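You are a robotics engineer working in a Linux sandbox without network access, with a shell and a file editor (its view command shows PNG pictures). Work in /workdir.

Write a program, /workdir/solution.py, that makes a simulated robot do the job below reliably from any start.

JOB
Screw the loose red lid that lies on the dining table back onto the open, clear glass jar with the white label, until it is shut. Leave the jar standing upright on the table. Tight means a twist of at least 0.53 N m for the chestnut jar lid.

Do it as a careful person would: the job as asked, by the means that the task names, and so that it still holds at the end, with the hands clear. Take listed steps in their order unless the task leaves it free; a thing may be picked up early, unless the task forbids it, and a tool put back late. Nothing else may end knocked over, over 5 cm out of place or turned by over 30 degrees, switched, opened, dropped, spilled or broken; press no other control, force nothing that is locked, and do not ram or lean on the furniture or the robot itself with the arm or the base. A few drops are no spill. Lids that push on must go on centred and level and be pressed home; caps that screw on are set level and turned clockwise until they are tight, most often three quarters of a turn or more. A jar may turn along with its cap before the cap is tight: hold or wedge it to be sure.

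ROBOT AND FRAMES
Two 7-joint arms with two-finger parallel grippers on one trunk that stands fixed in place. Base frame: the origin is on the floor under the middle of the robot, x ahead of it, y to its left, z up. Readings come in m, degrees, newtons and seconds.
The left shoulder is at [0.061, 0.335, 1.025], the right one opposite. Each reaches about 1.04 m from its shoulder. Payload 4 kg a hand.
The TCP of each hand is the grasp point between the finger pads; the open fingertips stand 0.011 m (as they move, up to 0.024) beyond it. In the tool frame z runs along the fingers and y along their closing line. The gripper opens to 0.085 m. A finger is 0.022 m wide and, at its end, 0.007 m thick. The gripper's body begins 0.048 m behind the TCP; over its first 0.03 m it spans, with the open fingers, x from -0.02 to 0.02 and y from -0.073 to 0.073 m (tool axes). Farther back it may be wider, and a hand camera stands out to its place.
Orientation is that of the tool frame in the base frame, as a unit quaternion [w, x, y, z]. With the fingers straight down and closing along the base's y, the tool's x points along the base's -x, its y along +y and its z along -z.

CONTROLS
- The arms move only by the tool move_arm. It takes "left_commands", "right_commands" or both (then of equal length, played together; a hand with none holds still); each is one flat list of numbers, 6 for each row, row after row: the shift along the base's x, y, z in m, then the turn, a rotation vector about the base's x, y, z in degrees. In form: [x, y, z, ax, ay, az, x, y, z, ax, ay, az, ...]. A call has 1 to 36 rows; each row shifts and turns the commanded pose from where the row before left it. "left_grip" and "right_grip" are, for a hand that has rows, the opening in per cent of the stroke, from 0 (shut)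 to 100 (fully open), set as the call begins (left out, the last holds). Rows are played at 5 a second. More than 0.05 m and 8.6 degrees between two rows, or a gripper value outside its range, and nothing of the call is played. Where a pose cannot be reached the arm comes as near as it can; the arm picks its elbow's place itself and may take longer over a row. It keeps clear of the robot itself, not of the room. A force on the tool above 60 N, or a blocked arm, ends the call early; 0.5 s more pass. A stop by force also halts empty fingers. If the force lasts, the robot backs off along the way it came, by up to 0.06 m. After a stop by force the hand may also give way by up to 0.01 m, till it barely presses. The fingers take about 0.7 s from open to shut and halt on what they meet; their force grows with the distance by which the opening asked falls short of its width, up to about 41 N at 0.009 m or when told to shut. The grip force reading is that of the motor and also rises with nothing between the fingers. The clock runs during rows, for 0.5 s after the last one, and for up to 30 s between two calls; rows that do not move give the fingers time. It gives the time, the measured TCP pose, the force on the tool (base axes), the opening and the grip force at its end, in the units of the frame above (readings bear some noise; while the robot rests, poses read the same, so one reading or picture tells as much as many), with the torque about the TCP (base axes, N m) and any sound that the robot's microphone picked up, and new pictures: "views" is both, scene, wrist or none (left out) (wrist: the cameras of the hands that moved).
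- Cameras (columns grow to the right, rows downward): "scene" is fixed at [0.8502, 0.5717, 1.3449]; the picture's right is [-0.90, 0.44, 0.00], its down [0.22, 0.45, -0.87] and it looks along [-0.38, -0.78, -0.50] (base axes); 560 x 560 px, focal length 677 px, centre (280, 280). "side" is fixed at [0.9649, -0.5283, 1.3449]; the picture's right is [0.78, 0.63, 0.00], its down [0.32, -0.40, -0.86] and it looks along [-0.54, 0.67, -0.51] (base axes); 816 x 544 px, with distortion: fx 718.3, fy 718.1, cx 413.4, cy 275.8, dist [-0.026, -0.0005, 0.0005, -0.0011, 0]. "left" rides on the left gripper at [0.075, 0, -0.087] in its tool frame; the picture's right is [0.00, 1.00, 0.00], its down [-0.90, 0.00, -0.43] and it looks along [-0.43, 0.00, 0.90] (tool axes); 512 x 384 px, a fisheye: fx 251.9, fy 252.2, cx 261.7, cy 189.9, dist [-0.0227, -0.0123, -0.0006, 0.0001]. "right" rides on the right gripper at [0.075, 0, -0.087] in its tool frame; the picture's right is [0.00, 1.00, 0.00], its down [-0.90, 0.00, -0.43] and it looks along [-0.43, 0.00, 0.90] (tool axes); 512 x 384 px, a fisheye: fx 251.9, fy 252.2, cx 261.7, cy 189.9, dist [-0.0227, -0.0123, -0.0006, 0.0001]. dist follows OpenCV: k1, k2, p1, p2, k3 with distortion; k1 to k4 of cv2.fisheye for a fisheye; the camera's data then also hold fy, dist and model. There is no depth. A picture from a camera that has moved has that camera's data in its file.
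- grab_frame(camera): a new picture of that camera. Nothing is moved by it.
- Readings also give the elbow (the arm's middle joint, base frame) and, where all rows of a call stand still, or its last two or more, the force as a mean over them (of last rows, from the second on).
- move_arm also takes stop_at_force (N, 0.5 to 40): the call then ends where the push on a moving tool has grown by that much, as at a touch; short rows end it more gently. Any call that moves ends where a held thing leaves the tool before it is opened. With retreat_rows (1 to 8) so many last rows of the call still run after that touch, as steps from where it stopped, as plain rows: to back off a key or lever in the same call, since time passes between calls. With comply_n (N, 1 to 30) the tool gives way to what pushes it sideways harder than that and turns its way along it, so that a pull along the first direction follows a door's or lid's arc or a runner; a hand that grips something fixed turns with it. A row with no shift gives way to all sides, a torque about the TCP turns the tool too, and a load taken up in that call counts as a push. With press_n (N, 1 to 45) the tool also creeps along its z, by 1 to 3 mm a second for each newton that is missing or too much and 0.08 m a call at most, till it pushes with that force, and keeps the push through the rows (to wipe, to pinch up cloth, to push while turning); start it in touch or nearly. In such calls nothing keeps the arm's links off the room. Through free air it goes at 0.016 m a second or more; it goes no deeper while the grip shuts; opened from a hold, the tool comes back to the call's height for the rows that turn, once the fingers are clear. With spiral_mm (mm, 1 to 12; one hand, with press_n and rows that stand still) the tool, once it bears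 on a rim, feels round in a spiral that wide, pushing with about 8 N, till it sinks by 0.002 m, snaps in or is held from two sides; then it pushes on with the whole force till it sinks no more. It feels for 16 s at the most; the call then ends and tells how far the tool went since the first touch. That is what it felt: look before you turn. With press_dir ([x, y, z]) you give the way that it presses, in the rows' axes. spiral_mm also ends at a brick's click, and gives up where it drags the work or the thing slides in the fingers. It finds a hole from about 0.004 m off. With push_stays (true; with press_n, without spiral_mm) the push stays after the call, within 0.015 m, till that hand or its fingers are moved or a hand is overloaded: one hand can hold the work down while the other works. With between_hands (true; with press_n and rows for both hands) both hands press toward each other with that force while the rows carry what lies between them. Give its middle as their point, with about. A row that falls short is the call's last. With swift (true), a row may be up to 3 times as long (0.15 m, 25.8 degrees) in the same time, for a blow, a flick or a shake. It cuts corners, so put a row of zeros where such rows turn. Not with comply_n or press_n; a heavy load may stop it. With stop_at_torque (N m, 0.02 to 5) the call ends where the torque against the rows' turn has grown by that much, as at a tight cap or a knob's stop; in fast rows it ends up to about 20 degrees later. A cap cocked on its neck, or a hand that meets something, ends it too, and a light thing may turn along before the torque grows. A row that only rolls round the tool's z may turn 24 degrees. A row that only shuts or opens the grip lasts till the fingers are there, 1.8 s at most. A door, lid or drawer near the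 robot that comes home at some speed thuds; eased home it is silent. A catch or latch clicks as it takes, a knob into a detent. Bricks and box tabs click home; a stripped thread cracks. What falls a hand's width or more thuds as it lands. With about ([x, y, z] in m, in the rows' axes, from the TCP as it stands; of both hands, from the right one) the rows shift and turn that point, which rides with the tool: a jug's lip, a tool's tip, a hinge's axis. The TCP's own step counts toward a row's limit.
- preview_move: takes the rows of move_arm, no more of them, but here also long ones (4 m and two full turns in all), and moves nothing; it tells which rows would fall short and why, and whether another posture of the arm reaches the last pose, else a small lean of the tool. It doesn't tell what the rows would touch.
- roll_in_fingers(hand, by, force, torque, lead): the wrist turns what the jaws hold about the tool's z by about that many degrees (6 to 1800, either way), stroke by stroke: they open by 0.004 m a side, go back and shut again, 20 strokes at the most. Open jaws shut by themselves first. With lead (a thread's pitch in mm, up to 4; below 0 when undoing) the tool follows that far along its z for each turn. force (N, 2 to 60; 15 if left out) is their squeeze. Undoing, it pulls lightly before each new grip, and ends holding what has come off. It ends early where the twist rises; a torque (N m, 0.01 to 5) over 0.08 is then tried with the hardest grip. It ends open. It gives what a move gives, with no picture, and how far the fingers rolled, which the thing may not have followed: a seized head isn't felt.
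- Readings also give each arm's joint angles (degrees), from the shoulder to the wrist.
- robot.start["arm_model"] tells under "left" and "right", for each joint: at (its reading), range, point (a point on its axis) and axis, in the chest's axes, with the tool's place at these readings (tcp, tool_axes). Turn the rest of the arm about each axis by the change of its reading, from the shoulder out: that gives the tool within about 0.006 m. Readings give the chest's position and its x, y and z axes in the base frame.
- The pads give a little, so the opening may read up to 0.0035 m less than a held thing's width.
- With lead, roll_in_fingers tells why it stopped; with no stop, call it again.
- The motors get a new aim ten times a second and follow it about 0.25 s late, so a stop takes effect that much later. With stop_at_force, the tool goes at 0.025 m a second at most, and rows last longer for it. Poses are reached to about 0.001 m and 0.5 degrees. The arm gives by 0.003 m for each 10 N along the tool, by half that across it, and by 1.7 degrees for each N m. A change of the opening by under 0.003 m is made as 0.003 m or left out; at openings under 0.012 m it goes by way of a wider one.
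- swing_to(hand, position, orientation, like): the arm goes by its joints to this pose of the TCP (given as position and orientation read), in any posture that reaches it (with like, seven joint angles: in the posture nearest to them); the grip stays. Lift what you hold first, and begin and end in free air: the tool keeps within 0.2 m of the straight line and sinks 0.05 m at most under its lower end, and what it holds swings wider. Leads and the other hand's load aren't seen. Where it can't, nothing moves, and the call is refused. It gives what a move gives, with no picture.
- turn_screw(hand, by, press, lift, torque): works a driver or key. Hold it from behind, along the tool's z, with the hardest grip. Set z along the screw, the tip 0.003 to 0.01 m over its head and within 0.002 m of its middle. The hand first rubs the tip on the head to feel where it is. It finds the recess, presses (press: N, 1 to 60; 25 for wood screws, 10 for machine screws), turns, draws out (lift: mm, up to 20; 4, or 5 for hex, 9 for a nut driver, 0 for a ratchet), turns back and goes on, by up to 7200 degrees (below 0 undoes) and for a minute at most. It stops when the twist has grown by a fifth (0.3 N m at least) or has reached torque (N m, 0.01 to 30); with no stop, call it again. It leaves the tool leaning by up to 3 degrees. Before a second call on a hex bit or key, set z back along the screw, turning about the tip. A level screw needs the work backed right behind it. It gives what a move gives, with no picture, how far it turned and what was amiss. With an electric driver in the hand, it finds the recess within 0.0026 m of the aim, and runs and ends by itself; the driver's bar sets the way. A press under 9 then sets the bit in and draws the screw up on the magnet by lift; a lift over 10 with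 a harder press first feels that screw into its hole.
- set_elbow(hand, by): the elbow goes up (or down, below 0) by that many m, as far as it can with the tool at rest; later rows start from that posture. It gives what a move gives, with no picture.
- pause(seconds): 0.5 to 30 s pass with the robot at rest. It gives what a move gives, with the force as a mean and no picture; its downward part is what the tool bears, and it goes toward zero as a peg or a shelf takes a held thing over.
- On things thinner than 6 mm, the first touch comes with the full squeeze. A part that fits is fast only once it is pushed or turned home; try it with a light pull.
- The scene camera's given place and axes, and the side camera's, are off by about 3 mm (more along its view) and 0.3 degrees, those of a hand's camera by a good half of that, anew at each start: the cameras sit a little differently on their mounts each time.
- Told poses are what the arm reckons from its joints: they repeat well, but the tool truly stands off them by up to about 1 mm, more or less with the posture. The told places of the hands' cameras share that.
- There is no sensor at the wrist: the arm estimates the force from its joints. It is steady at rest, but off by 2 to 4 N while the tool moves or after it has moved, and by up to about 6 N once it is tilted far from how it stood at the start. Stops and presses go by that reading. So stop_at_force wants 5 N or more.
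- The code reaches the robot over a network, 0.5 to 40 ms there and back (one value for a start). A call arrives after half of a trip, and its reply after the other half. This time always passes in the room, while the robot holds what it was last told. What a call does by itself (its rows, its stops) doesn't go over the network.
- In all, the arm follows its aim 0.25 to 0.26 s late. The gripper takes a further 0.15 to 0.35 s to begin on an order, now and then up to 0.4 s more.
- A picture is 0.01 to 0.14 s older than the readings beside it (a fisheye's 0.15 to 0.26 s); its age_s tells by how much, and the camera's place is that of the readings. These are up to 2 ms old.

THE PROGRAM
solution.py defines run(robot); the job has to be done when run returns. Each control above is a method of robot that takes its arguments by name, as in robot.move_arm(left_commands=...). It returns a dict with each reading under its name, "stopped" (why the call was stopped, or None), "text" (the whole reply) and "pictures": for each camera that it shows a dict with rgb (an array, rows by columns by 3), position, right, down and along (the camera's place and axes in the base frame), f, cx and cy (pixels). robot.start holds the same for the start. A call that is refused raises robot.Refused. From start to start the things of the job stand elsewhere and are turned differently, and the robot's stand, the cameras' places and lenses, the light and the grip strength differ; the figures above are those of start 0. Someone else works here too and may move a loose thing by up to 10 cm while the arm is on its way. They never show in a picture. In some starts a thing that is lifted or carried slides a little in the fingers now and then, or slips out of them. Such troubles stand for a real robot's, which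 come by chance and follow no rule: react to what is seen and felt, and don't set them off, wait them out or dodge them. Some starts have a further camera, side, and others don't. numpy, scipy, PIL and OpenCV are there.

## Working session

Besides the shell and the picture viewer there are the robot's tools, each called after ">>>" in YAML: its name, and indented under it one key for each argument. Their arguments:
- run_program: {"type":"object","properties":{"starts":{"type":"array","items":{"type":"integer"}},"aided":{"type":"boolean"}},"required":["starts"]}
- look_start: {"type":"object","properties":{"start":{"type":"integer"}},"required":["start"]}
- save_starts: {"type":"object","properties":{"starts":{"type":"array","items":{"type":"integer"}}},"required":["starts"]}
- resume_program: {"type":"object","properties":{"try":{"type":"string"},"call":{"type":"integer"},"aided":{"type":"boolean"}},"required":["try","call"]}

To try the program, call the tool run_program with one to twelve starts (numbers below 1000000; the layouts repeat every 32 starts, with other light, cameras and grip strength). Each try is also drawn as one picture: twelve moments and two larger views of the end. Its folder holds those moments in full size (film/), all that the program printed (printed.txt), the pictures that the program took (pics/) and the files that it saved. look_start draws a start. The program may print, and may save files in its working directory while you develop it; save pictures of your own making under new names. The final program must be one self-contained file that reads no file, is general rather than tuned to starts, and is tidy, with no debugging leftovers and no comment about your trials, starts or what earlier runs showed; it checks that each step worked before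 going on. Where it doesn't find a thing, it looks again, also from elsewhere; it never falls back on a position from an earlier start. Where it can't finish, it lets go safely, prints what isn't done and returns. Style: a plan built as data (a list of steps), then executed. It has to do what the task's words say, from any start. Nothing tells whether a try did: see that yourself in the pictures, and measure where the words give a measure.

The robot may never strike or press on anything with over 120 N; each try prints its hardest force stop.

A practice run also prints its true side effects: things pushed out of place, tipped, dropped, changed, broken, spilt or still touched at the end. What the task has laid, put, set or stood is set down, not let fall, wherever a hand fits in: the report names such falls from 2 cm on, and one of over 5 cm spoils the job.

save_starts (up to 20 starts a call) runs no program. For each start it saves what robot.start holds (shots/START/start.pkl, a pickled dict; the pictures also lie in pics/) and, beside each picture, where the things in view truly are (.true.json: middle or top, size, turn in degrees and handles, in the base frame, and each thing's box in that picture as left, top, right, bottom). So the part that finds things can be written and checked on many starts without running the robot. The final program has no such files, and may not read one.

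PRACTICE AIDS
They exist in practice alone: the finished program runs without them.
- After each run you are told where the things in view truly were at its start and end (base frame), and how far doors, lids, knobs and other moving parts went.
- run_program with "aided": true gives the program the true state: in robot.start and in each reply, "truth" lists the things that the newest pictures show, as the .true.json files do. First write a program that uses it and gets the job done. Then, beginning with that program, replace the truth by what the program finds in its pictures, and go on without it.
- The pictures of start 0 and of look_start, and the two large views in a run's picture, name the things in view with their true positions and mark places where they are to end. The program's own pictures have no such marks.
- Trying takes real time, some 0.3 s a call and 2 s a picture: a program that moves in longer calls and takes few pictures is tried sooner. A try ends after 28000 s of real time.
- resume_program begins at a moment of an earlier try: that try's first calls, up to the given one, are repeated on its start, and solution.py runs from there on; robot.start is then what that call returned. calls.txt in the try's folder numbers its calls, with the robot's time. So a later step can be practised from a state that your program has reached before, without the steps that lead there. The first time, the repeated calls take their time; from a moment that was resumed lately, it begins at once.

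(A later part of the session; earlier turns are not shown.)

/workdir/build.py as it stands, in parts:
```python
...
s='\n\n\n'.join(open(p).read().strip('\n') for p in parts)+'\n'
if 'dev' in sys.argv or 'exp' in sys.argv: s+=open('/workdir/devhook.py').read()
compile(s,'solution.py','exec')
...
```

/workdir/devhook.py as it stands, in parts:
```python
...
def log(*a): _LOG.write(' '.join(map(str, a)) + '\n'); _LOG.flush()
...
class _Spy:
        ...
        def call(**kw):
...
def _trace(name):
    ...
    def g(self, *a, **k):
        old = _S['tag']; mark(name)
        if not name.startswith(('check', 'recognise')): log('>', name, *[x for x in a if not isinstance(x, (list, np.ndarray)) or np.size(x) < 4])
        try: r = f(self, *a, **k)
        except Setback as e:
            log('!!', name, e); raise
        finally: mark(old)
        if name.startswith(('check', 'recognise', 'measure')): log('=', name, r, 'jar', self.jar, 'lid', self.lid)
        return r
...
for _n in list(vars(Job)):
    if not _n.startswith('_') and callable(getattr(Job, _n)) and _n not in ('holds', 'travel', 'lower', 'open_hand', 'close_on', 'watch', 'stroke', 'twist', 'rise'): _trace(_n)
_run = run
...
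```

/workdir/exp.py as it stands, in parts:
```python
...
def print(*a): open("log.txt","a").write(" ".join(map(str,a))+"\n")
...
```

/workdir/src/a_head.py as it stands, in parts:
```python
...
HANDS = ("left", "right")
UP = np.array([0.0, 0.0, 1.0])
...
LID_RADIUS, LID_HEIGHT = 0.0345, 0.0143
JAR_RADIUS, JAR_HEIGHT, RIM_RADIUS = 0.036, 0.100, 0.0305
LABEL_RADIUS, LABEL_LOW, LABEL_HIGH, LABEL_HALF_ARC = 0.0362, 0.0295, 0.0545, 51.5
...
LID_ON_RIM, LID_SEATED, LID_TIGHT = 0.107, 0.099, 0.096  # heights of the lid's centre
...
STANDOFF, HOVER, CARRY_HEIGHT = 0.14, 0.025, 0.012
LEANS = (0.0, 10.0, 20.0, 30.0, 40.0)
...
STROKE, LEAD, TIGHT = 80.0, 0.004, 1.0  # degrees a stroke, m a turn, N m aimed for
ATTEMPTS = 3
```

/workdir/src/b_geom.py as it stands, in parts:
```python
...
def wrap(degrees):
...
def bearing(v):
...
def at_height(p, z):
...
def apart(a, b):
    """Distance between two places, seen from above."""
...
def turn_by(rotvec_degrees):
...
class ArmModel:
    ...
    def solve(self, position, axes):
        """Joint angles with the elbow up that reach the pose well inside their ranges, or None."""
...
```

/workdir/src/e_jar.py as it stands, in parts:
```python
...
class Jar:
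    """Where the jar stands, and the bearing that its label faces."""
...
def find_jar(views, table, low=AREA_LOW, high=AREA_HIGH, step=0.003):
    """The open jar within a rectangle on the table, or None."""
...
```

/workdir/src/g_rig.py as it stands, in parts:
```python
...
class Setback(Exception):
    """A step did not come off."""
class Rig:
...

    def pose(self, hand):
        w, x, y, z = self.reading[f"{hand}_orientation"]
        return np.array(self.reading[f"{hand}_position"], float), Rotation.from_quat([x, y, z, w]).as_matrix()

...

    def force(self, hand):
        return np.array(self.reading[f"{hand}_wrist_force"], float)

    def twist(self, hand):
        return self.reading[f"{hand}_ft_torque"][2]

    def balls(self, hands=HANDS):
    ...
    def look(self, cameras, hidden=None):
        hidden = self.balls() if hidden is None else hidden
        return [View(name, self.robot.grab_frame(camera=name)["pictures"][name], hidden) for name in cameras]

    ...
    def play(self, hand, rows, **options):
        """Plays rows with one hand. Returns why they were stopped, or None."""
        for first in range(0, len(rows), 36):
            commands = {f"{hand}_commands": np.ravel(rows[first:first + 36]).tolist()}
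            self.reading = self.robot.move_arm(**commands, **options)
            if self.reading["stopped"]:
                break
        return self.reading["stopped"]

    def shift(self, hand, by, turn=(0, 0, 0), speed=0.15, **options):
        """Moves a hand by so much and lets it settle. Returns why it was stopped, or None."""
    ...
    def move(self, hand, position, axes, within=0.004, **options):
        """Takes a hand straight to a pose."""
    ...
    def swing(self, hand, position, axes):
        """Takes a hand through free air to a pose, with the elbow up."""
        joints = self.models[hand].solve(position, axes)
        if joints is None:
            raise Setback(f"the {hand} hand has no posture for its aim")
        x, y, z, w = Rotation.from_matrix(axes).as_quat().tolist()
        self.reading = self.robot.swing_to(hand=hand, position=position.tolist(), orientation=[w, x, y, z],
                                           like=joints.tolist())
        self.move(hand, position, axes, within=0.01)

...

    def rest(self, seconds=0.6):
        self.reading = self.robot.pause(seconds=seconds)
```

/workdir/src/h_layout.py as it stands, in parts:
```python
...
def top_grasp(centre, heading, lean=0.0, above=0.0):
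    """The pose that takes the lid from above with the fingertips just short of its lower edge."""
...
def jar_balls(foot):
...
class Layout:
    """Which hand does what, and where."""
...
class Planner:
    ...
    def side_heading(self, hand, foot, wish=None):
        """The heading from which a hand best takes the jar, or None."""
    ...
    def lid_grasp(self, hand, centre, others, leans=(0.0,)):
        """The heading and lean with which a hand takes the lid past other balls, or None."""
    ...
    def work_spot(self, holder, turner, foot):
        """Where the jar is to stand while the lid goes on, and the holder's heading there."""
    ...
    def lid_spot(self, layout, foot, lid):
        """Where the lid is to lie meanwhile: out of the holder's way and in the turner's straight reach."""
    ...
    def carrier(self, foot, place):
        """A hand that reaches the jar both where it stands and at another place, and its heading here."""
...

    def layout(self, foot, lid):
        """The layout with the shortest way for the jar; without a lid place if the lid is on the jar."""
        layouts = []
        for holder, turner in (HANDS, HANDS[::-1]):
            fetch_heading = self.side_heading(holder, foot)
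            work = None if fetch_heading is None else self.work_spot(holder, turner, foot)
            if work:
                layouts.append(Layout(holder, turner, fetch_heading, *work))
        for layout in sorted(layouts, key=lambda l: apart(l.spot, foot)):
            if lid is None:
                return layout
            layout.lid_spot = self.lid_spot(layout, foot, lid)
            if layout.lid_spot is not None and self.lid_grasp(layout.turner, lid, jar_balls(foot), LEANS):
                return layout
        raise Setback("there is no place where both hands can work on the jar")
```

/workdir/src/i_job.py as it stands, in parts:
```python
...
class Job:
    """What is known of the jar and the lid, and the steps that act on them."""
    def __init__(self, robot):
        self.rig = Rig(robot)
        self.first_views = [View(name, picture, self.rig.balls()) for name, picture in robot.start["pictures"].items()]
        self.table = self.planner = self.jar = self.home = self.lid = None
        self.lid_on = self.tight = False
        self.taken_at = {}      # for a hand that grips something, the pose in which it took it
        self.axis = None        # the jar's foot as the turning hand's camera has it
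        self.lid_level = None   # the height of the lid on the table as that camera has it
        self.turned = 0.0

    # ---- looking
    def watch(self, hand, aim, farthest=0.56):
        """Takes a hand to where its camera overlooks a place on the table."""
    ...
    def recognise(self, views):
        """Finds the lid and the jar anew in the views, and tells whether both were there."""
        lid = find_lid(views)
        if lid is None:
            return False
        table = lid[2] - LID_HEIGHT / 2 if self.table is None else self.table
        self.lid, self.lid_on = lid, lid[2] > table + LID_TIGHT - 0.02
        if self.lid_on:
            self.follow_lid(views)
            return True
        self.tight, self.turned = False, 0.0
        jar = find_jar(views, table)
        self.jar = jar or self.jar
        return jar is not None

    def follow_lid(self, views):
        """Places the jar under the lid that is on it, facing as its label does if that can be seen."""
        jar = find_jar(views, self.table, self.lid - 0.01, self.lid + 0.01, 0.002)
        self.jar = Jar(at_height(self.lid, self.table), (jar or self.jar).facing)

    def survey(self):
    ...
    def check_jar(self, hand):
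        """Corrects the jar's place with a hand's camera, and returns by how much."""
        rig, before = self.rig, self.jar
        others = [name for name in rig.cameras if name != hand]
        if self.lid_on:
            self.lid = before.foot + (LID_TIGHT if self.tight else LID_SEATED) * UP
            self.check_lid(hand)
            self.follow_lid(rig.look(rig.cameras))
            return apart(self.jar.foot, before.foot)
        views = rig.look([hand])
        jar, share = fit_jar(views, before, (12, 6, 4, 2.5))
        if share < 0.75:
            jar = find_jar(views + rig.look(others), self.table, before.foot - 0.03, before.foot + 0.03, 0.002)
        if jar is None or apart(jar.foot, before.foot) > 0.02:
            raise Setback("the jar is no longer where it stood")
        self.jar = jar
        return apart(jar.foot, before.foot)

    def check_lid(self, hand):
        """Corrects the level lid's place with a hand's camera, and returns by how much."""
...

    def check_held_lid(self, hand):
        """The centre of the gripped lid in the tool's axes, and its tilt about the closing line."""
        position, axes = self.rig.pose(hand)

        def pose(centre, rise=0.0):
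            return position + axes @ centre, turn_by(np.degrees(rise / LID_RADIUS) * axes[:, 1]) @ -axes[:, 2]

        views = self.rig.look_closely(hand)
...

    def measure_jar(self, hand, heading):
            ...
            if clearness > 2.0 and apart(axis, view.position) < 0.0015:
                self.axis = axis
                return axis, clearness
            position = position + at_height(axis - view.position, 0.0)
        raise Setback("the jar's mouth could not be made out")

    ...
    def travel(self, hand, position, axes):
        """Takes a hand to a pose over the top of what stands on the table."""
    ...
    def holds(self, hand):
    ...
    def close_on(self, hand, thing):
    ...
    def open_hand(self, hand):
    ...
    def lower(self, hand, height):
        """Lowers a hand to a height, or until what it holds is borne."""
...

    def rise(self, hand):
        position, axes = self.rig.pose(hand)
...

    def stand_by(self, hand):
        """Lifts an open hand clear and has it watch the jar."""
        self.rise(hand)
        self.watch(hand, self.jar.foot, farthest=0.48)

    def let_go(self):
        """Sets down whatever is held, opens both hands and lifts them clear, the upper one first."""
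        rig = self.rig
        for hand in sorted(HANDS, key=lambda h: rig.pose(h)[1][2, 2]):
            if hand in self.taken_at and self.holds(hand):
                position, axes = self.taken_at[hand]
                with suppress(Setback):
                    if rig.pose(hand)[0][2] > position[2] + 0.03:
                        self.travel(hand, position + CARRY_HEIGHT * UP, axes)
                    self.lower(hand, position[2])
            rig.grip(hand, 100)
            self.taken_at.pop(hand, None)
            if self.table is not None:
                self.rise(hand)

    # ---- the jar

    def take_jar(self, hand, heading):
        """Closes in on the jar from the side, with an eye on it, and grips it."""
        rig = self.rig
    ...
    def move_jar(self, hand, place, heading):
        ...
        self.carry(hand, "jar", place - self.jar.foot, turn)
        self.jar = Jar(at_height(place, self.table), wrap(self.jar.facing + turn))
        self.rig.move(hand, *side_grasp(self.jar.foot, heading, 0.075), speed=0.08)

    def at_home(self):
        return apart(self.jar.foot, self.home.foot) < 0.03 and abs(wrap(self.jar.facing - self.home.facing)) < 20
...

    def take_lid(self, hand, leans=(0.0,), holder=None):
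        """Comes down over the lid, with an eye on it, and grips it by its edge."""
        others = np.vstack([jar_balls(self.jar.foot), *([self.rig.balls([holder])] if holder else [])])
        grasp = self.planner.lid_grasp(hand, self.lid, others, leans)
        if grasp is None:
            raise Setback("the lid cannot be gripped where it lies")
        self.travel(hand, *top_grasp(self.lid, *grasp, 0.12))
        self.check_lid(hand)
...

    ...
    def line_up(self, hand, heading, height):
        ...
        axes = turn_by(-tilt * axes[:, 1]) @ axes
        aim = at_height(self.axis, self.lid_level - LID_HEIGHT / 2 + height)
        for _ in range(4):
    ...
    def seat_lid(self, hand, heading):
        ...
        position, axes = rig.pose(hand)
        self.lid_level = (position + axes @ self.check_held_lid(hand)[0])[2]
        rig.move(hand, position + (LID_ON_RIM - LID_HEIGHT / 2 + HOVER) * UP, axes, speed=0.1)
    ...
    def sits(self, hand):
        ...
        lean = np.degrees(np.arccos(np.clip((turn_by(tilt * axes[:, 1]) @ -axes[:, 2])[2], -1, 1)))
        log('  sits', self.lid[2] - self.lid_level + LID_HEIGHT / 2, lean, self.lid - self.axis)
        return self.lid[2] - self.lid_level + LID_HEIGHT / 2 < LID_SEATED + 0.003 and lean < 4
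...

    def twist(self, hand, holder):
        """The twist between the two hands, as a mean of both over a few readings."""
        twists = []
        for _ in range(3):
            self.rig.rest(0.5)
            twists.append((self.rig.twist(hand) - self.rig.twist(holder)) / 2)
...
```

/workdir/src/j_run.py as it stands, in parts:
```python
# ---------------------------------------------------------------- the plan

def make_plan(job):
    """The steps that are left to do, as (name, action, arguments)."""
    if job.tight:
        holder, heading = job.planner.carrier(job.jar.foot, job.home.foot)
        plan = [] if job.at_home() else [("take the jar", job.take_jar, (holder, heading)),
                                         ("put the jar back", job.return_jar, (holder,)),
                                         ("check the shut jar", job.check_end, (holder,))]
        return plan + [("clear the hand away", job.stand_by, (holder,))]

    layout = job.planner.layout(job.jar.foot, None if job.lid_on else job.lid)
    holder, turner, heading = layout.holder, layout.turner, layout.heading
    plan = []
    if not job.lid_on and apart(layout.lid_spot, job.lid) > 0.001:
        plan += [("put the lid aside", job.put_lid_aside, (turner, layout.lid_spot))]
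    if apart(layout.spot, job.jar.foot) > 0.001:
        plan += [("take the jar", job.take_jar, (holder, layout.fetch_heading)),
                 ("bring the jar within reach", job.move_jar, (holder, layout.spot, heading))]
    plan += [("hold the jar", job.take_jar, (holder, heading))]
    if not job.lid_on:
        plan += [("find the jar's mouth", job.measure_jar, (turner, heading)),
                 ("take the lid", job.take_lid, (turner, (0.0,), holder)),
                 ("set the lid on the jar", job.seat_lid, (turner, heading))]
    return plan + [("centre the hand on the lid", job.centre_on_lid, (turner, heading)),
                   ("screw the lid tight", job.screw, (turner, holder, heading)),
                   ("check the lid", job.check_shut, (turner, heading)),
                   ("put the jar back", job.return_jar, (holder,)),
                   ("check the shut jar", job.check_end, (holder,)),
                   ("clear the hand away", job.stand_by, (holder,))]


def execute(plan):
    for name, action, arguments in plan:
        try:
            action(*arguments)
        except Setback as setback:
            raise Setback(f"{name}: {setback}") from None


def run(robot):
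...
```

View /workdir/runs/015_start1/film.png

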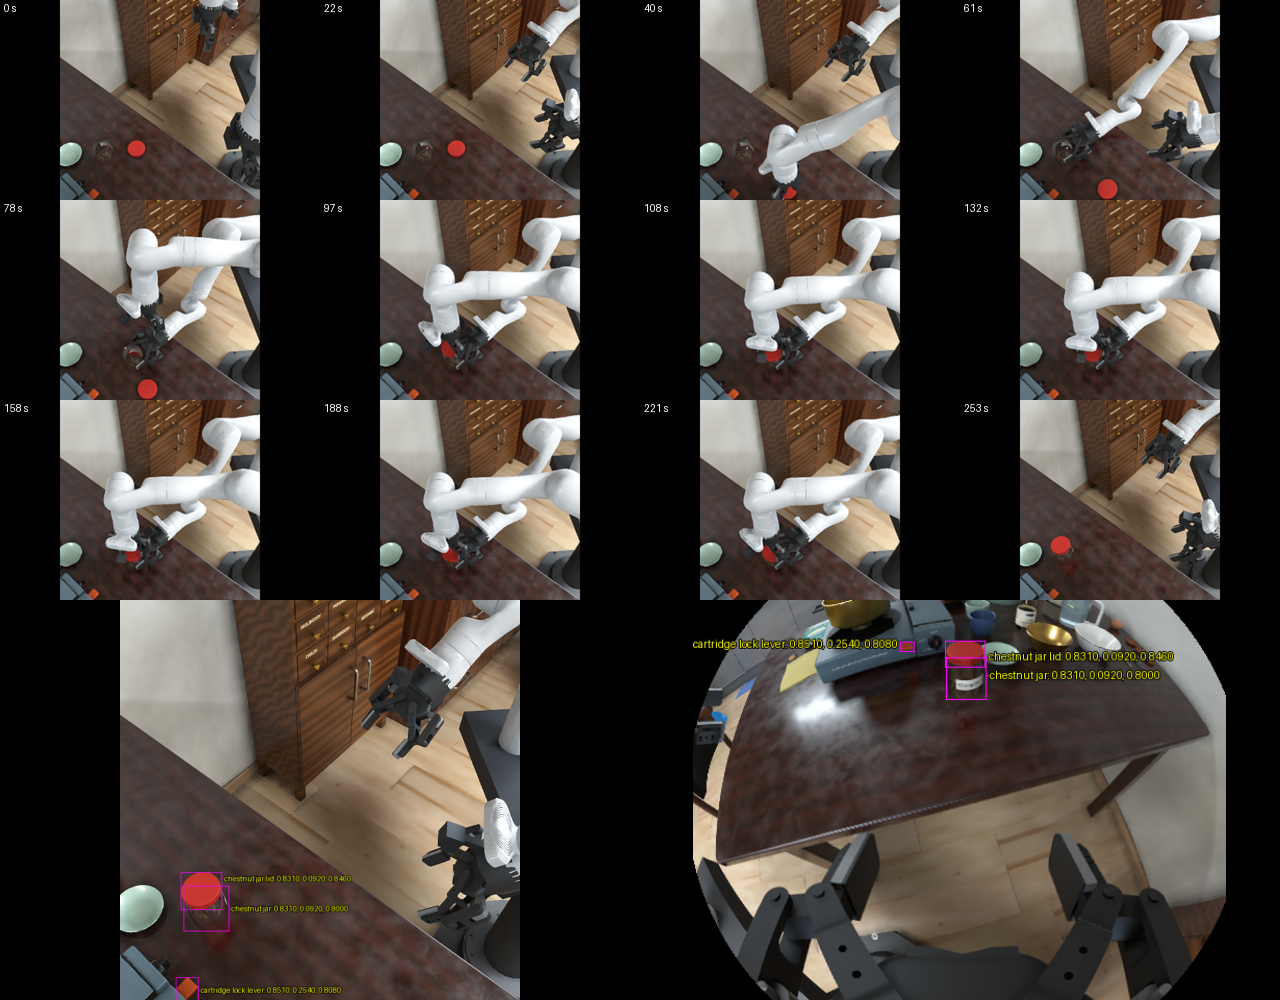

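```bash
cd /workdir && cat > tw.py <<'E'
import sys,re
for r in sys.argv[1:]:
    L=open(r+'/log.txt').read().split('\n')
    i=[k for k,l in enumerate(L) if l.startswith('  stroke')]
    out=[]
    for l in L[i[-2]:i[-1]+3]:
        T=re.findall(r'([lr]) p\[.*?\] hd(\S+) .*?T\[(.*?)\]',l)
        y=re.findall(r'\] y(-?\d+)',l)
        if T: out.append(('P ' if 'pause' in l else '\nM ')+' '.join('%s hd%s T%s'%(h,hd,t.split()[2]) for h,hd,t in T)+' y'+'/'.join(y)+(' STOP' if 'STOP' in l else ''))
    print(r,' | '.join(o for k,o in enumerate(out) if o[0]!='P' or out[k-1][0]!='P'))
E
python3 tw.py runs/015_start62 runs/015_start1; grep STOP runs/015_start62/log.txt | cut -c1-500; cat runs/015_start62/printed.txt
```

```text
runs/015_start62 
M r hd268.8 T-0.03 y-65/-80 | 
M r hd-10.9 T0.03 y-65/-80 | 
M r hd-10.9 T-0.07 y-65/-80 | 
M r hd-11.1 T-0.2 y-65/-80 | P l hd-51.0 T-0.37 r hd-11.1 T-0.2 y-65/-80 | 
M r hd-25.7 T-0.24 y-65/-95 STOP | P l hd-51.1 T0.13 r hd-25.7 T-0.41 y-65/-95 | 
M r hd-26.7 T0.2 y-66/-96 | P l hd-52.1 T-0.41 r hd-26.6 T0.13 y-66/-96 | 
M r hd-27.9 T0.57 y-67/-97 | P l hd-52.7 T-0.68 r hd-28.0 T0.57 y-67/-97 | 
M r hd-30.1 T0.69 y-67/-99 | P l hd-52.8 T-0.74 r hd-30.1 T0.69 y-67/-99 | 
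M r hd-31.7 T0.62 y-67/-101 | P l hd-53.0 T-0.75 r hd-31.7 T0.61 y-67/-101 | 
M r hd-34.3 T0.27 y-70/-103 | P l hd-52.4 T-0.41 r hd-34.3 T0.21 y-70/-103 | 
M r hd-36.5 T0.37 y-72/-106 | P l hd-52.4 T-0.44 r hd-36.5 T0.37 y-72/-106 | 
M r hd-38.4 T0.44 y-74/-108 | P l hd-52.5 T-0.48 r hd-38.4 T0.25 y-74/-107 | 
M r hd-39.6 T0.64 y-75/-109 | P l hd-53.0 T-0.99 r hd-39.6 T0.64 y-75/-109 | 
M r hd-41.3 T0.79 y-75/-110 | P l hd-53.1 T-1.06 r hd-41.3 T0.79 y-75/-110 | 
M r hd-43.4 T0.92 y-75/-112 | P l hd-53.2 T-1.03 r hd-43.4 T0.91 y-75/-112 | 
M r hd-45.1 T0.92 y-75/-114 | P l hd-53.4 T-1.06 r hd-45.1 T0.92 y-75/-114 | 
M r hd-47.2 T0.98 y-75/-116 | P l hd-53.4 T-1.13 r hd-47.2 T0.98 y-75/-116 | 
M r hd-49.3 T0.99 y-75/-118 | P l hd-53.4 T-1.11 r hd-49.3 T0.98 y-75/-118 | 
M r hd-51.2 T1.01 y-76/-120 | P l hd-53.4 T-1.13 r hd-51.2 T1.02 y-76/-120 | 
M r hd-53.1 T1.05 y-76/-122 | P l hd-53.6 T-1.15 r hd-53.1 T1.04 y-76/-122 | 
M r hd-55.1 T-0.01 y-74/-120 | 
M r hd-50.9 T0. y-74/-120
runs/015_start1 
M l hd-4.6 T0.18 y66/27 | 
M l hd75.5 T-0.2 y66/27 | 
M l hd75.3 T-0.17 y66/27 | 
M l hd75.3 T-0.25 y66/27 | P l hd75.3 T-0.11 r hd35.3 T0.12 y66/27 | 
M l hd55.1 T-0.25 y65/7 STOP | P l hd55.1 T-0.42 r hd34.5 T0.23 y65/7 | 
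M l hd54.1 T0.23 y64/6 | P l hd54.1 T0.28 r hd33.6 T-0.58 y64/6 | 
M l hd52.1 T0.38 y62/4 | P l hd52.1 T0.38 r hd33.4 T-0.77 y62/4 | 
M l hd50.3 T0.44 y61/2 | P l hd50.3 T0.41 r hd33.4 T-0.69 y61/2 | 
M l hd48.2 T0.22 y58/0 | P l hd48.2 T0.2 r hd33.6 T-0.62 y58/0 | 
M l hd46.2 T0.46 y57/-2 | P l hd46.2 T0.48 r hd33.2 T-0.82 y57/-2 | 
M l hd44.9 T0.59 y56/-3 | P l hd44.9 T0.59 r hd32.7 T-0.97 y56/-3 | 
M l hd43.1 T0.68 y56/-5 | P l hd43.1 T0.68 r hd32.6 T-0.98 y56/-5 | 
M l hd41.2 T0.78 y55/-7 | P l hd41.2 T0.78 r hd32.4 T-1.05 y55/-7 | 
M l hd39.5 T-0.04 y57/-5 | 
M l hd35.4 T0.08 y57/-5
  #114 t173.7 move_ {'press_n': 5, 'stop_at_torque': 0.6}  d[  0.    0.   -0.9   0.    0.  -80. ] n16 r p[ 0.6157 -0.3498  0.8597] hd-25.7 pt89.9 rl0.2 F[1.6 0.1 0. ] T[-0.06  0.19 -0.24] w0.0705 q[ -4.  43.  -4.  78.   4.  59. -26.] STOP stopped in row 4 (right hand): the torque grew by the amount asked; the commanded pose is now the measured one  jar [0.616, -0.35, 0.8] y-65 t0 | jar lid [0.616, -0.35, 0.846] y-95 t0
Done: the lid is tight and the jar stands in its place.
```

```bash
cd /workdir && cp -r src src_bak015 && python3 - <<'E'
import re
def sub(path, old, new, count=1):
    s=open(path).read()
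    assert s.count(old)>=1, (path, old)
    open(path,'w').write(s.replace(old,new,count))
H,G,I,J='src/a_head.py','src/g_rig.py','src/i_job.py','src/j_run.py'
sub(H,'JAR_RADIUS, JAR_HEIGHT, RIM_RADIUS = 0.036, 0.100, 0.0305','JAR_RADIUS = 0.036')
sub(H,'ATTEMPTS = 3','ATTEMPTS = 7')
sub(G,'''    def pose(self, hand):''','''    def call(self, control, **arguments):
        try:
            return getattr(self.robot, control)(**arguments)
        except self.robot.Refused as refusal:
            raise Setback(f"{control} was refused: {refusal}") from None

    def pose(self, hand):''')
sub(G,'''    def force(self, hand):
        return np.array(self.reading[f"{hand}_wrist_force"], float)

    def twist(self, hand):
        return self.reading[f"{hand}_ft_torque"][2]
''','''    def twist(self, hand, holder):
        """The clockwise twist that one hand puts on what the other holds, as a mean of both at rest."""
        self.reading = self.call("pause", seconds=1.0)
        return (self.reading[f"{hand}_ft_torque"][2] - self.reading[f"{holder}_ft_torque"][2]) / 2
''')
sub(G,'self.robot.grab_frame(camera=name)','self.call("grab_frame", camera=name)')
sub(G,'self.robot.move_arm(**commands, **options)','self.call("move_arm", **commands, **options)')
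sub(G,'''self.robot.swing_to(hand=hand, position=position.tolist(), orientation=[w, x, y, z],
                                           like=joints.tolist())''','''self.call("swing_to", hand=hand, position=position.tolist(), orientation=[w, x, y, z],
                                 like=joints.tolist())''')
sub(G,'''

    def rest(self, seconds=0.6):
        self.reading = self.robot.pause(seconds=seconds)''','')

sub(I,'''        self.lid_on = self.tight = False
        self.taken_at = {}      # for a hand that grips something, the pose in which it took it
        self.axis = None        # the jar's foot as the turning hand's camera has it
        self.lid_level = None   # the height of the lid on the table as that camera has it
        self.turned = 0.0
''','''        self.lid_on = self.askew = self.tight = False
        self.turned = 0.0     # how far the lid has been turned on the jar
        self.taken_at = {}    # for a hand that grips something, the pose in which it took it
        self.table_seen = {}  # for a hand, the table's height as its camera has it
        self.axis = None      # the jar's foot as the turning hand's camera has it
''')
sub(I,'        self.tight, self.turned = False, 0.0\n','        self.askew, self.tight, self.turned = False, False, 0.0\n')
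sub(I,'''        """Places the jar under the lid that is on it, facing as its label does if that can be seen."""
        jar = find_jar(views, self.table, self.lid - 0.01, self.lid + 0.01, 0.002)
        self.jar = Jar(at_height(self.lid, self.table), (jar or self.jar).facing)
''','''        """Places the jar under the lid that is on it, unless its label shows that a loose lid lies off it."""
        reach = 0.01 if self.turned else 0.03
        jar = find_jar(views, self.table, self.lid - reach, self.lid + reach, 0.002)
        if jar and not self.turned and apart(jar.foot, self.lid) > 0.008:
            self.jar, self.askew = jar, True
        else:
            self.jar = Jar(at_height(self.lid, self.table), (jar or self.jar).facing)
''')
sub(I,'''            self.lid = before.foot + (LID_TIGHT if self.tight else LID_SEATED) * UP
            self.check_lid(hand)
''','''            self.check_lid(hand)
''')
sub(I,'''                self.axis = axis
                return axis, clearness
''','''                self.axis = axis
                return
''')
sub(I,'''    def check_held_lid(self, hand):''','''    def lid_height(self, hand):
        """How high over the table a hand's camera has just seen the lid's centre."""
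        return self.lid[2] - self.table_seen.get(hand, self.table)

    def check_held_lid(self, hand):''')
s=open(I).read()
a=s.index('    def rise(self, hand):'); b=s.index('    # ---- the jar')
s=s[:a]+'''    def stand_by(self, hand):
        """Lifts an open hand clear and has it watch the jar."""
        rise = self.table + 0.17 - self.rig.pose(hand)[0][2]
        if rise > 0:
            self.rig.shift(hand, rise * UP, speed=0.12)
        self.watch(hand, self.jar.foot, farthest=0.48)

    def set_down(self, hand):
        """Takes what a hand holds back down to the height from which it was taken."""
        if hand in self.taken_at and self.holds(hand):
            position, axes = self.taken_at[hand]
            if self.rig.pose(hand)[0][2] > position[2] + 0.03:
                self.travel(hand, position + CARRY_HEIGHT * UP, axes)
            self.lower(hand, position[2])

    def let_go(self):
        """Sets down whatever is held, opens both hands and takes them clear, the upper one first."""
        if self.table is not None:
            for hand in sorted(HANDS, key=lambda h: self.rig.pose(h)[1][2, 2]):
                for action in (self.set_down, self.open_hand, self.stand_by):
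                    with suppress(Setback):
                        action(hand)

'''+s[b:]
s=s.replace('''        self.jar = Jar(at_height(place, self.table), wrap(self.jar.facing + turn))
        self.rig.move''','''        self.jar = Jar(at_height(place, self.table), wrap(self.jar.facing + turn))
        if self.lid_on:
            self.lid = at_height(place, self.lid[2])
        self.rig.move''')
s=s.replace('aim = at_height(self.axis, self.lid_level - LID_HEIGHT / 2 + height)','aim = at_height(self.axis, self.table_seen[hand] + height)')
s=s.replace('self.lid_level = (position + axes @ self.check_held_lid(hand)[0])[2]','self.table_seen[hand] = (position + axes @ self.check_held_lid(hand)[0])[2] - LID_HEIGHT / 2')
a=s.index("        log('  sits'")
s=s[:a]+'''        return self.lid_height(hand) < LID_SEATED + 0.003 and lean < 4

    def centre_on_lid(self, hand, heading):
        """Finds the seated lid's centre from both ends of the stroke, which shows up the camera's own offset."""
        seen, turns = [], (-STROKE / 2, STROKE / 2)
        self.travel(hand, *top_grasp(self.lid, heading, above=0.025))
        for turn in turns:
            self.rig.move(hand, *top_grasp(self.lid, heading + turn, above=0.025), speed=0.3)
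            self.check_lid(hand)
            seen.append(self.lid)
        sights = np.vstack([np.hstack([np.eye(2), turn_by(turn * UP)[:2, :2]]) for turn in turns])
        solved = np.linalg.solve(sights, np.ravel([p[:2] for p in seen]))
        self.lid = at_height(solved[:2], np.mean(seen, 0)[2])
        if self.lid_height(hand) > LID_SEATED + 0.004:
            self.askew = True
            raise Setback("the lid lies on the rim")

    def grip_lid(self, hand, heading):
        """Grips the lid on the jar's neck, with the hand at that heading."""
        position, axes = top_grasp(at_height(self.lid, self.table + max(LID_SEATED - LEAD * self.turned / 360, LID_TIGHT)), heading)
        self.rig.move(hand, position, axes, within=0.0015, speed=0.06 if self.rig.pose(hand)[0][2] > position[2] + 0.01 else 0.3)
        self.close_on(hand, "lid")

    def stroke(self, hand, holder, heading):
        """Turns the lid clockwise by one stroke, or until it is tight. Returns the twist at the end."""
        rig = self.rig
        self.grip_lid(hand, heading + STROKE / 2)
        idle, before = rig.twist(hand, holder), self.turned
        rig.play(hand, [np.r_[-5 * LEAD / 360 * UP, -5 * UP]] * int(STROKE / 5), press_n=5, stop_at_torque=0.6)
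        for _ in range(int(STROKE / 2)):
            twist = rig.twist(hand, holder) - idle
            angle = wrap(heading + STROKE / 2 - bearing(rig.pose(hand)[1][:, 0]))
            self.turned = before + angle
            if twist > TIGHT or angle > STROKE + (6 if twist > 0.3 else -3):
                break
            rig.shift(hand, np.zeros(3), -2 * UP)
        self.open_hand(hand)
        if not self.holds(holder):
            raise Setback("the jar has left the holding hand")
        return twist

    def screw(self, hand, holder, heading):
        """Turns the lid, stroke by stroke, until both hands feel it tight, and sees that it has come down."""
        if any(self.stroke(hand, holder, heading) > 0.85 * TIGHT for _ in range(9)):
            self.rig.move(hand, *top_grasp(self.lid, heading, above=0.025), speed=0.3)
            self.check_lid(hand)
            self.tight = self.turned > 200 or self.lid_height(hand) < (LID_SEATED + LID_TIGHT) / 2
        if not self.tight:
            self.askew = True
            raise Setback("the lid does not run down its thread")

    def take_lid_off(self, hand, heading, place):
        """Undoes a lid that sits badly and lays it on the table."""
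        rig = self.rig
        self.travel(hand, *top_grasp(self.lid, heading, above=0.03))
        self.check_lid(hand)
        for _ in range(int(np.ceil(min(self.turned, 360) / STROKE))):
            self.grip_lid(hand, heading - STROKE / 2)
            rig.shift(hand, np.zeros(3), STROKE * UP, speed=0.08)
            self.open_hand(hand)
            self.turned = max(min(self.turned, 360) - STROKE, 0.0)
        rig.move(hand, *top_grasp(self.lid, heading), speed=0.06)
        self.close_on(hand, "lid")
        rig.move(hand, *top_grasp(self.lid, heading, above=HOVER), speed=0.03, stop_at_force=15)
        self.lid_on = self.askew = False
        self.taken_at[hand] = top_grasp(place, *self.lid_grasp(hand, place))
        self.set_down(hand)
        self.open_hand(hand)
        self.lid = place
        rig.shift(hand, 0.06 * UP)
        self.check_lid(hand)
'''
s=s.replace('''    def take_lid(self, hand, leans=(0.0,), holder=None):
        """Comes down over the lid, with an eye on it, and grips it by its edge."""
        others = np.vstack([jar_balls(self.jar.foot), *([self.rig.balls([holder])] if holder else [])])
        grasp = self.planner.lid_grasp(hand, self.lid, others, leans)
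        if grasp is None:
            raise Setback("the lid cannot be gripped where it lies")
''','''    def lid_grasp(self, hand, centre, leans=(0.0,)):
        """The heading and lean with which a hand reaches the lid on the table, past the jar and its holder."""
        others = [jar_balls(self.jar.foot), *(self.rig.balls([other]) for other in self.taken_at if other != hand)]
        grasp = self.planner.lid_grasp(hand, centre, np.vstack(others), leans)
        if grasp is None:
            raise Setback("the lid's place on the table cannot be reached")
        return grasp

    def take_lid(self, hand, leans=(0.0,)):
        """Comes down over the lid, with an eye on it, and grips it by its edge."""
        grasp = self.lid_grasp(hand, self.lid, leans)
''')
open(I,'w').write(s)

open(J,'w').write('''# ---------------------------------------------------------------- the plan

def make_plan(job):
    """The steps that are left to do, as (name, action, arguments)."""
    if job.tight and job.at_home():
        return []
    if job.tight:
        holder, heading = job.planner.carrier(job.jar.foot, job.home.foot)
        plan = [("take the jar", job.take_jar, (holder, heading))]
    else:
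        layout = job.planner.layout(job.jar.foot, job.lid, job.lid_on)
        holder, turner, heading = layout.holder, layout.turner, layout.heading
        plan = []
        if not job.lid_on and apart(layout.lid_spot, job.lid) > 0.001:
            plan += [("put the lid aside", job.put_lid_aside, (turner, layout.lid_spot))]
        if apart(layout.spot, job.jar.foot) > 0.001:
            plan += [("take the jar", job.take_jar, (holder, layout.fetch_heading)),
                     ("bring the jar within reach", job.move_jar, (holder, layout.spot, heading))]
        plan += [("hold the jar", job.take_jar, (holder, heading))]
        if job.askew:
            plan += [("take the lid off again", job.take_lid_off, (turner, heading, layout.lid_spot))]
        if job.askew or not job.lid_on:
            plan += [("find the jar's mouth", job.measure_jar, (turner, heading)),
                     ("take the lid", job.take_lid, (turner,)),
                     ("set the lid on the jar", job.seat_lid, (turner, heading))]
        plan += [("centre the hand on the lid", job.centre_on_lid, (turner, heading)),
                 ("screw the lid tight", job.screw, (turner, holder, heading)),
                 ("take the turning hand away", job.stand_by, (turner,))]
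    return plan + [("put the jar back", job.return_jar, (holder,)),
                   ("check the shut jar", job.check_end, (holder,)),
                   ("take the holding hand away", job.stand_by, (holder,))]


def execute(plan):
    for name, action, arguments in plan:
        try:
            action(*arguments)
        except Setback as setback:
            raise Setback(f"{name}: {setback}") from None


def run(robot):
    job = Job(robot)
    for _ in range(ATTEMPTS):
        try:
            execute([("look over the table", job.survey, ())])
            execute(make_plan(job))
            print("Done: the lid is tight and the jar stands in its place.")
            return
        except Setback as setback:
            print(f"Setback - {setback}")
            job.let_go()
    print("Not done: " + ("the jar is shut, but not back as it stood." if job.tight else "the lid is not screwed tight."))
''')
L='src/h_layout.py'
s=open(L).read()
a=s.index('    def layout(self, foot, lid):')
s=s[:a]+'''    def layout(self, foot, lid, lid_on):
        """The layout with the shortest way for the jar."""
        layouts = []
        for holder, turner in (HANDS, HANDS[::-1]):
            fetch_heading = self.side_heading(holder, foot)
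            work = None if fetch_heading is None else self.work_spot(holder, turner, foot)
            if work:
                layouts.append(Layout(holder, turner, fetch_heading, *work))
        for layout in sorted(layouts, key=lambda l: apart(l.spot, foot)):
            layout.lid_spot = self.lid_spot(layout, foot, at_height(lid, self.table + LID_HEIGHT / 2))
            if layout.lid_spot is not None and (lid_on or self.lid_grasp(layout.turner, lid, jar_balls(foot), LEANS)):
                return layout
        raise Setback("there is no place where both hands can work on the jar")
'''
open(L,'w').write(s)
D='devhook.py'
sub(D,"        if name.startswith(('check', 'recognise', 'measure')): log('=', name, r, 'jar', self.jar, 'lid', self.lid)","        if name.startswith(('check', 'recognise', 'measure')): log('=', name, r, 'jar', self.jar and self.jar.foot, self.jar and round(self.jar.facing), 'lid', self.lid, 'axis', self.axis if name == 'measure_jar' else '')\n        if name in ('sits', 'centre_on_lid', 'screw', 'stroke'): log('==', name, r, 'height %.4f turned %.1f' % (self.lid_height(a[0]), self.turned), 'off', self.lid - self.axis if name == 'sits' else '')")
sub(D,"'stroke', 'twist', 'rise')","'lid_height', 'at_home', 'grip_lid', 'lid_grasp', 'follow_lid')")
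E
python3 build.py dev && grep -n "log(" src/*.py | grep -v np.log
```

```text
1217 lines
```

>>> run_program:
  starts: [0,7,24,36,41,11]
  aided: true

```text
start 0: the program ran to its end; ended at 226 s after 157 calls; force stops 0; side effects: none; picture: runs/016_start0/film.png
truly, at the start (base frame, m): chestnut jar middle [0.765, -0.018, 0.8], turned -121.0 degrees; chestnut jar lid middle [0.707, 0.071, 0.757], turned -45.0 degrees
truly, at the end (base frame, m): chestnut jar middle [0.827, -0.096, 0.8], turned -130.0 degrees; chestnut jar lid middle [0.827, -0.096, 0.846], turned 46.0 degrees
truly, parts that move: cartridge lock lever slides from 0 (shut) to 24 (open) mm: 0 at the start, 0 to 0 on the way, 0 at the end; table stove knob turns from 0 (shut) to 140 (open) degrees: 0 at the start, 0 to 0 on the way, 0 at the end; cartridge cover turns from 0 (shut) to 110 (open) degrees: -0 at the start, -0 to -0 on the way, -0 at the end
Setback - take the jar: the jar is no longer where it stood
Done: the lid is tight and the jar stands in its place.

start 7: the program ran to its end; ended at 231 s after 150 calls; force stops 0; side effects: none; picture: runs/016_start7/film.png
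truly, at the start (base frame, m): chestnut jar middle [0.684, -0.053, 0.8], turned 157.0 degrees
truly, at the end (base frame, m): chestnut jar middle [0.684, -0.052, 0.8], turned 138.0 degrees; chestnut jar lid middle [0.684, -0.052, 0.846], turned 17.0 degrees
truly, parts that move: cartridge lock lever slides from 0 (shut) to 24 (open) mm: 0 at the start, 0 to 0 on the way, 0 at the end; table stove knob turns from 0 (shut) to 140 (open) degrees: 0 at the start, 0 to 0 on the way, 0 at the end; cartridge cover turns from 0 (shut) to 110 (open) degrees: -0 at the start, -0 to -0 on the way, -0 at the end
Setback - take the jar: the right hand fell short of its aim
Done: the lid is tight and the jar stands in its place.

start 24: the program ran to its end; ended at 256 s after 164 calls; force stops 0; side effects: none; picture: runs/016_start24/film.png
truly, at the start (base frame, m): chestnut jar middle [0.856, -0.294, 0.8], turned -120.0 degrees; chestnut jar lid middle [0.672, 0.036, 0.757], turned -45.0 degrees
truly, at the end (base frame, m): chestnut jar middle [0.853, -0.293, 0.8], turned -119.0 degrees; chestnut jar lid middle [0.853, -0.293, 0.846], turned 16.0 degrees; cartridge lock lever middle [0.816, 0.218, 0.808], slid to 0.0 (shut 0.0, open 0.024)
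truly, parts that move: cartridge lock lever slides from 0 (shut) to 24 (open) mm: 0 at the start, 0 to 0 on the way, 0 at the end; table stove knob turns from 0 (shut) to 140 (open) degrees: 0 at the start, 0 to 0 on the way, 0 at the end; cartridge cover turns from 0 (shut) to 110 (open) degrees: -0 at the start, -0 to -0 on the way, -0 at the end
Setback - hold the jar: the jar is no longer where it stood
Done: the lid is tight and the jar stands in its place.

start 36: the program ran to its end; ended at 213 s after 189 calls; force stops 0; side effects: nut jar was pushed out of place; picture: runs/016_start36/film.png
truly, at the start (base frame, m): chestnut jar middle [0.932, -0.063, 0.8], turned -58.0 degrees; chestnut jar lid middle [0.672, 0.106, 0.757], turned -45.0 degrees
truly, at the end (base frame, m): chestnut jar middle [0.691, 0.059, 0.8], turned -44.0 degrees; chestnut jar lid middle [0.642, 0.159, 0.757], turned -46.0 degrees; cartridge lock lever middle [0.816, 0.289, 0.808], slid to 0.0 (shut 0.0, open 0.024)
truly, parts that move: cartridge lock lever slides from 0 (shut) to 24 (open) mm: 0 at the start, 0 to 0 on the way, 0 at the end; table stove knob turns from 0 (shut) to 140 (open) degrees: 0 at the start, 0 to 0 on the way, 0 at the end; cartridge cover turns from 0 (shut) to 110 (open) degrees: -0 at the start, -0 to -0 on the way, -0 at the end
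Setback - hold the jar: the jar is no longer where it stood
Setback - take the jar: the jar is no longer where it stood
Setback - take the jar: the jar is no longer where it stood
Setback - take the jar: the jar is no longer where it stood
Setback - take the jar: the jar is no longer where it stood
Setback - take the jar: the jar is no longer where it stood
Setback - take the jar: the jar is no longer where it stood
Not done: the lid is not screwed tight.

start 41: the program ran to its end; ended at 239 s after 156 calls; force stops 0; side effects: none; picture: runs/016_start41/film.png
truly, at the start (base frame, m): chestnut jar middle [0.962, -0.25, 0.8], turned 67.0 degrees; chestnut jar lid middle [0.707, 0.071, 0.757], turned -45.0 degrees
truly, at the end (base frame, m): chestnut jar middle [0.925, -0.167, 0.8], turned 71.0 degrees; chestnut jar lid middle [0.925, -0.167, 0.846], turned 18.0 degrees
truly, parts that move: cartridge lock lever slides from 0 (shut) to 24 (open) mm: 0 at the start, 0 to 0 on the way, 0 at the end; table stove knob turns from 0 (shut) to 140 (open) degrees: 0 at the start, 0 to 0 on the way, 0 at the end; cartridge cover turns from 0 (shut) to 110 (open) degrees: -0 at the start, -0 to -0 on the way, -0 at the end
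Setback - take the jar: the jar is no longer where it stood
Done: the lid is tight and the jar stands in its place.

start 11: the program ran to its end; ended at 178 s after 117 calls; force stops 0; side effects: none; picture: runs/016_start11/film.png
truly, at the start (base frame, m): chestnut jar middle [0.492, -0.528, 0.8], turned 141.0 degrees; chestnut jar lid middle [0.5, -0.4, 0.757], turned -90.0 degrees; side dish middle [0.69, -0.58, 0.762], turned -90.0 degrees; table stove knob middle [0.735, -0.44, 0.798], turned to 0.0 degrees (shut 0.0, open 140.0); cartridge lock lever middle [0.731, -0.373, 0.808], slid to 0.0 (shut 0.0, open 0.024)
truly, at the end (base frame, m): chestnut jar middle [0.492, -0.528, 0.8], turned 138.0 degrees; chestnut jar lid middle [0.492, -0.528, 0.846], turned -79.0 degrees; side dish middle [0.69, -0.58, 0.762], turned -90.0 degrees; table stove knob middle [0.735, -0.44, 0.798], turned to 0.0 degrees (shut 0.0, open 140.0); cartridge lock lever middle [0.731, -0.373, 0.808], slid to 0.0 (shut 0.0, open 0.024); brass bowl middle [0.72, -0.73, 0.778], turned -90.0 degrees
truly, parts that move: table stove knob turns from 0 (shut) to 140 (open) degrees: 0 at the start, 0 to 0 on the way, 0 at the end; cartridge lock lever slides from 0 (shut) to 24 (open) mm: 0 at the start, 0 to 0 on the way, 0 at the end; cartridge cover turns from 0 (shut) to 110 (open) degrees: -0 at the start, -0 to -0 on the way, -0 at the end
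Done: the lid is tight and the jar stands in its place.
```

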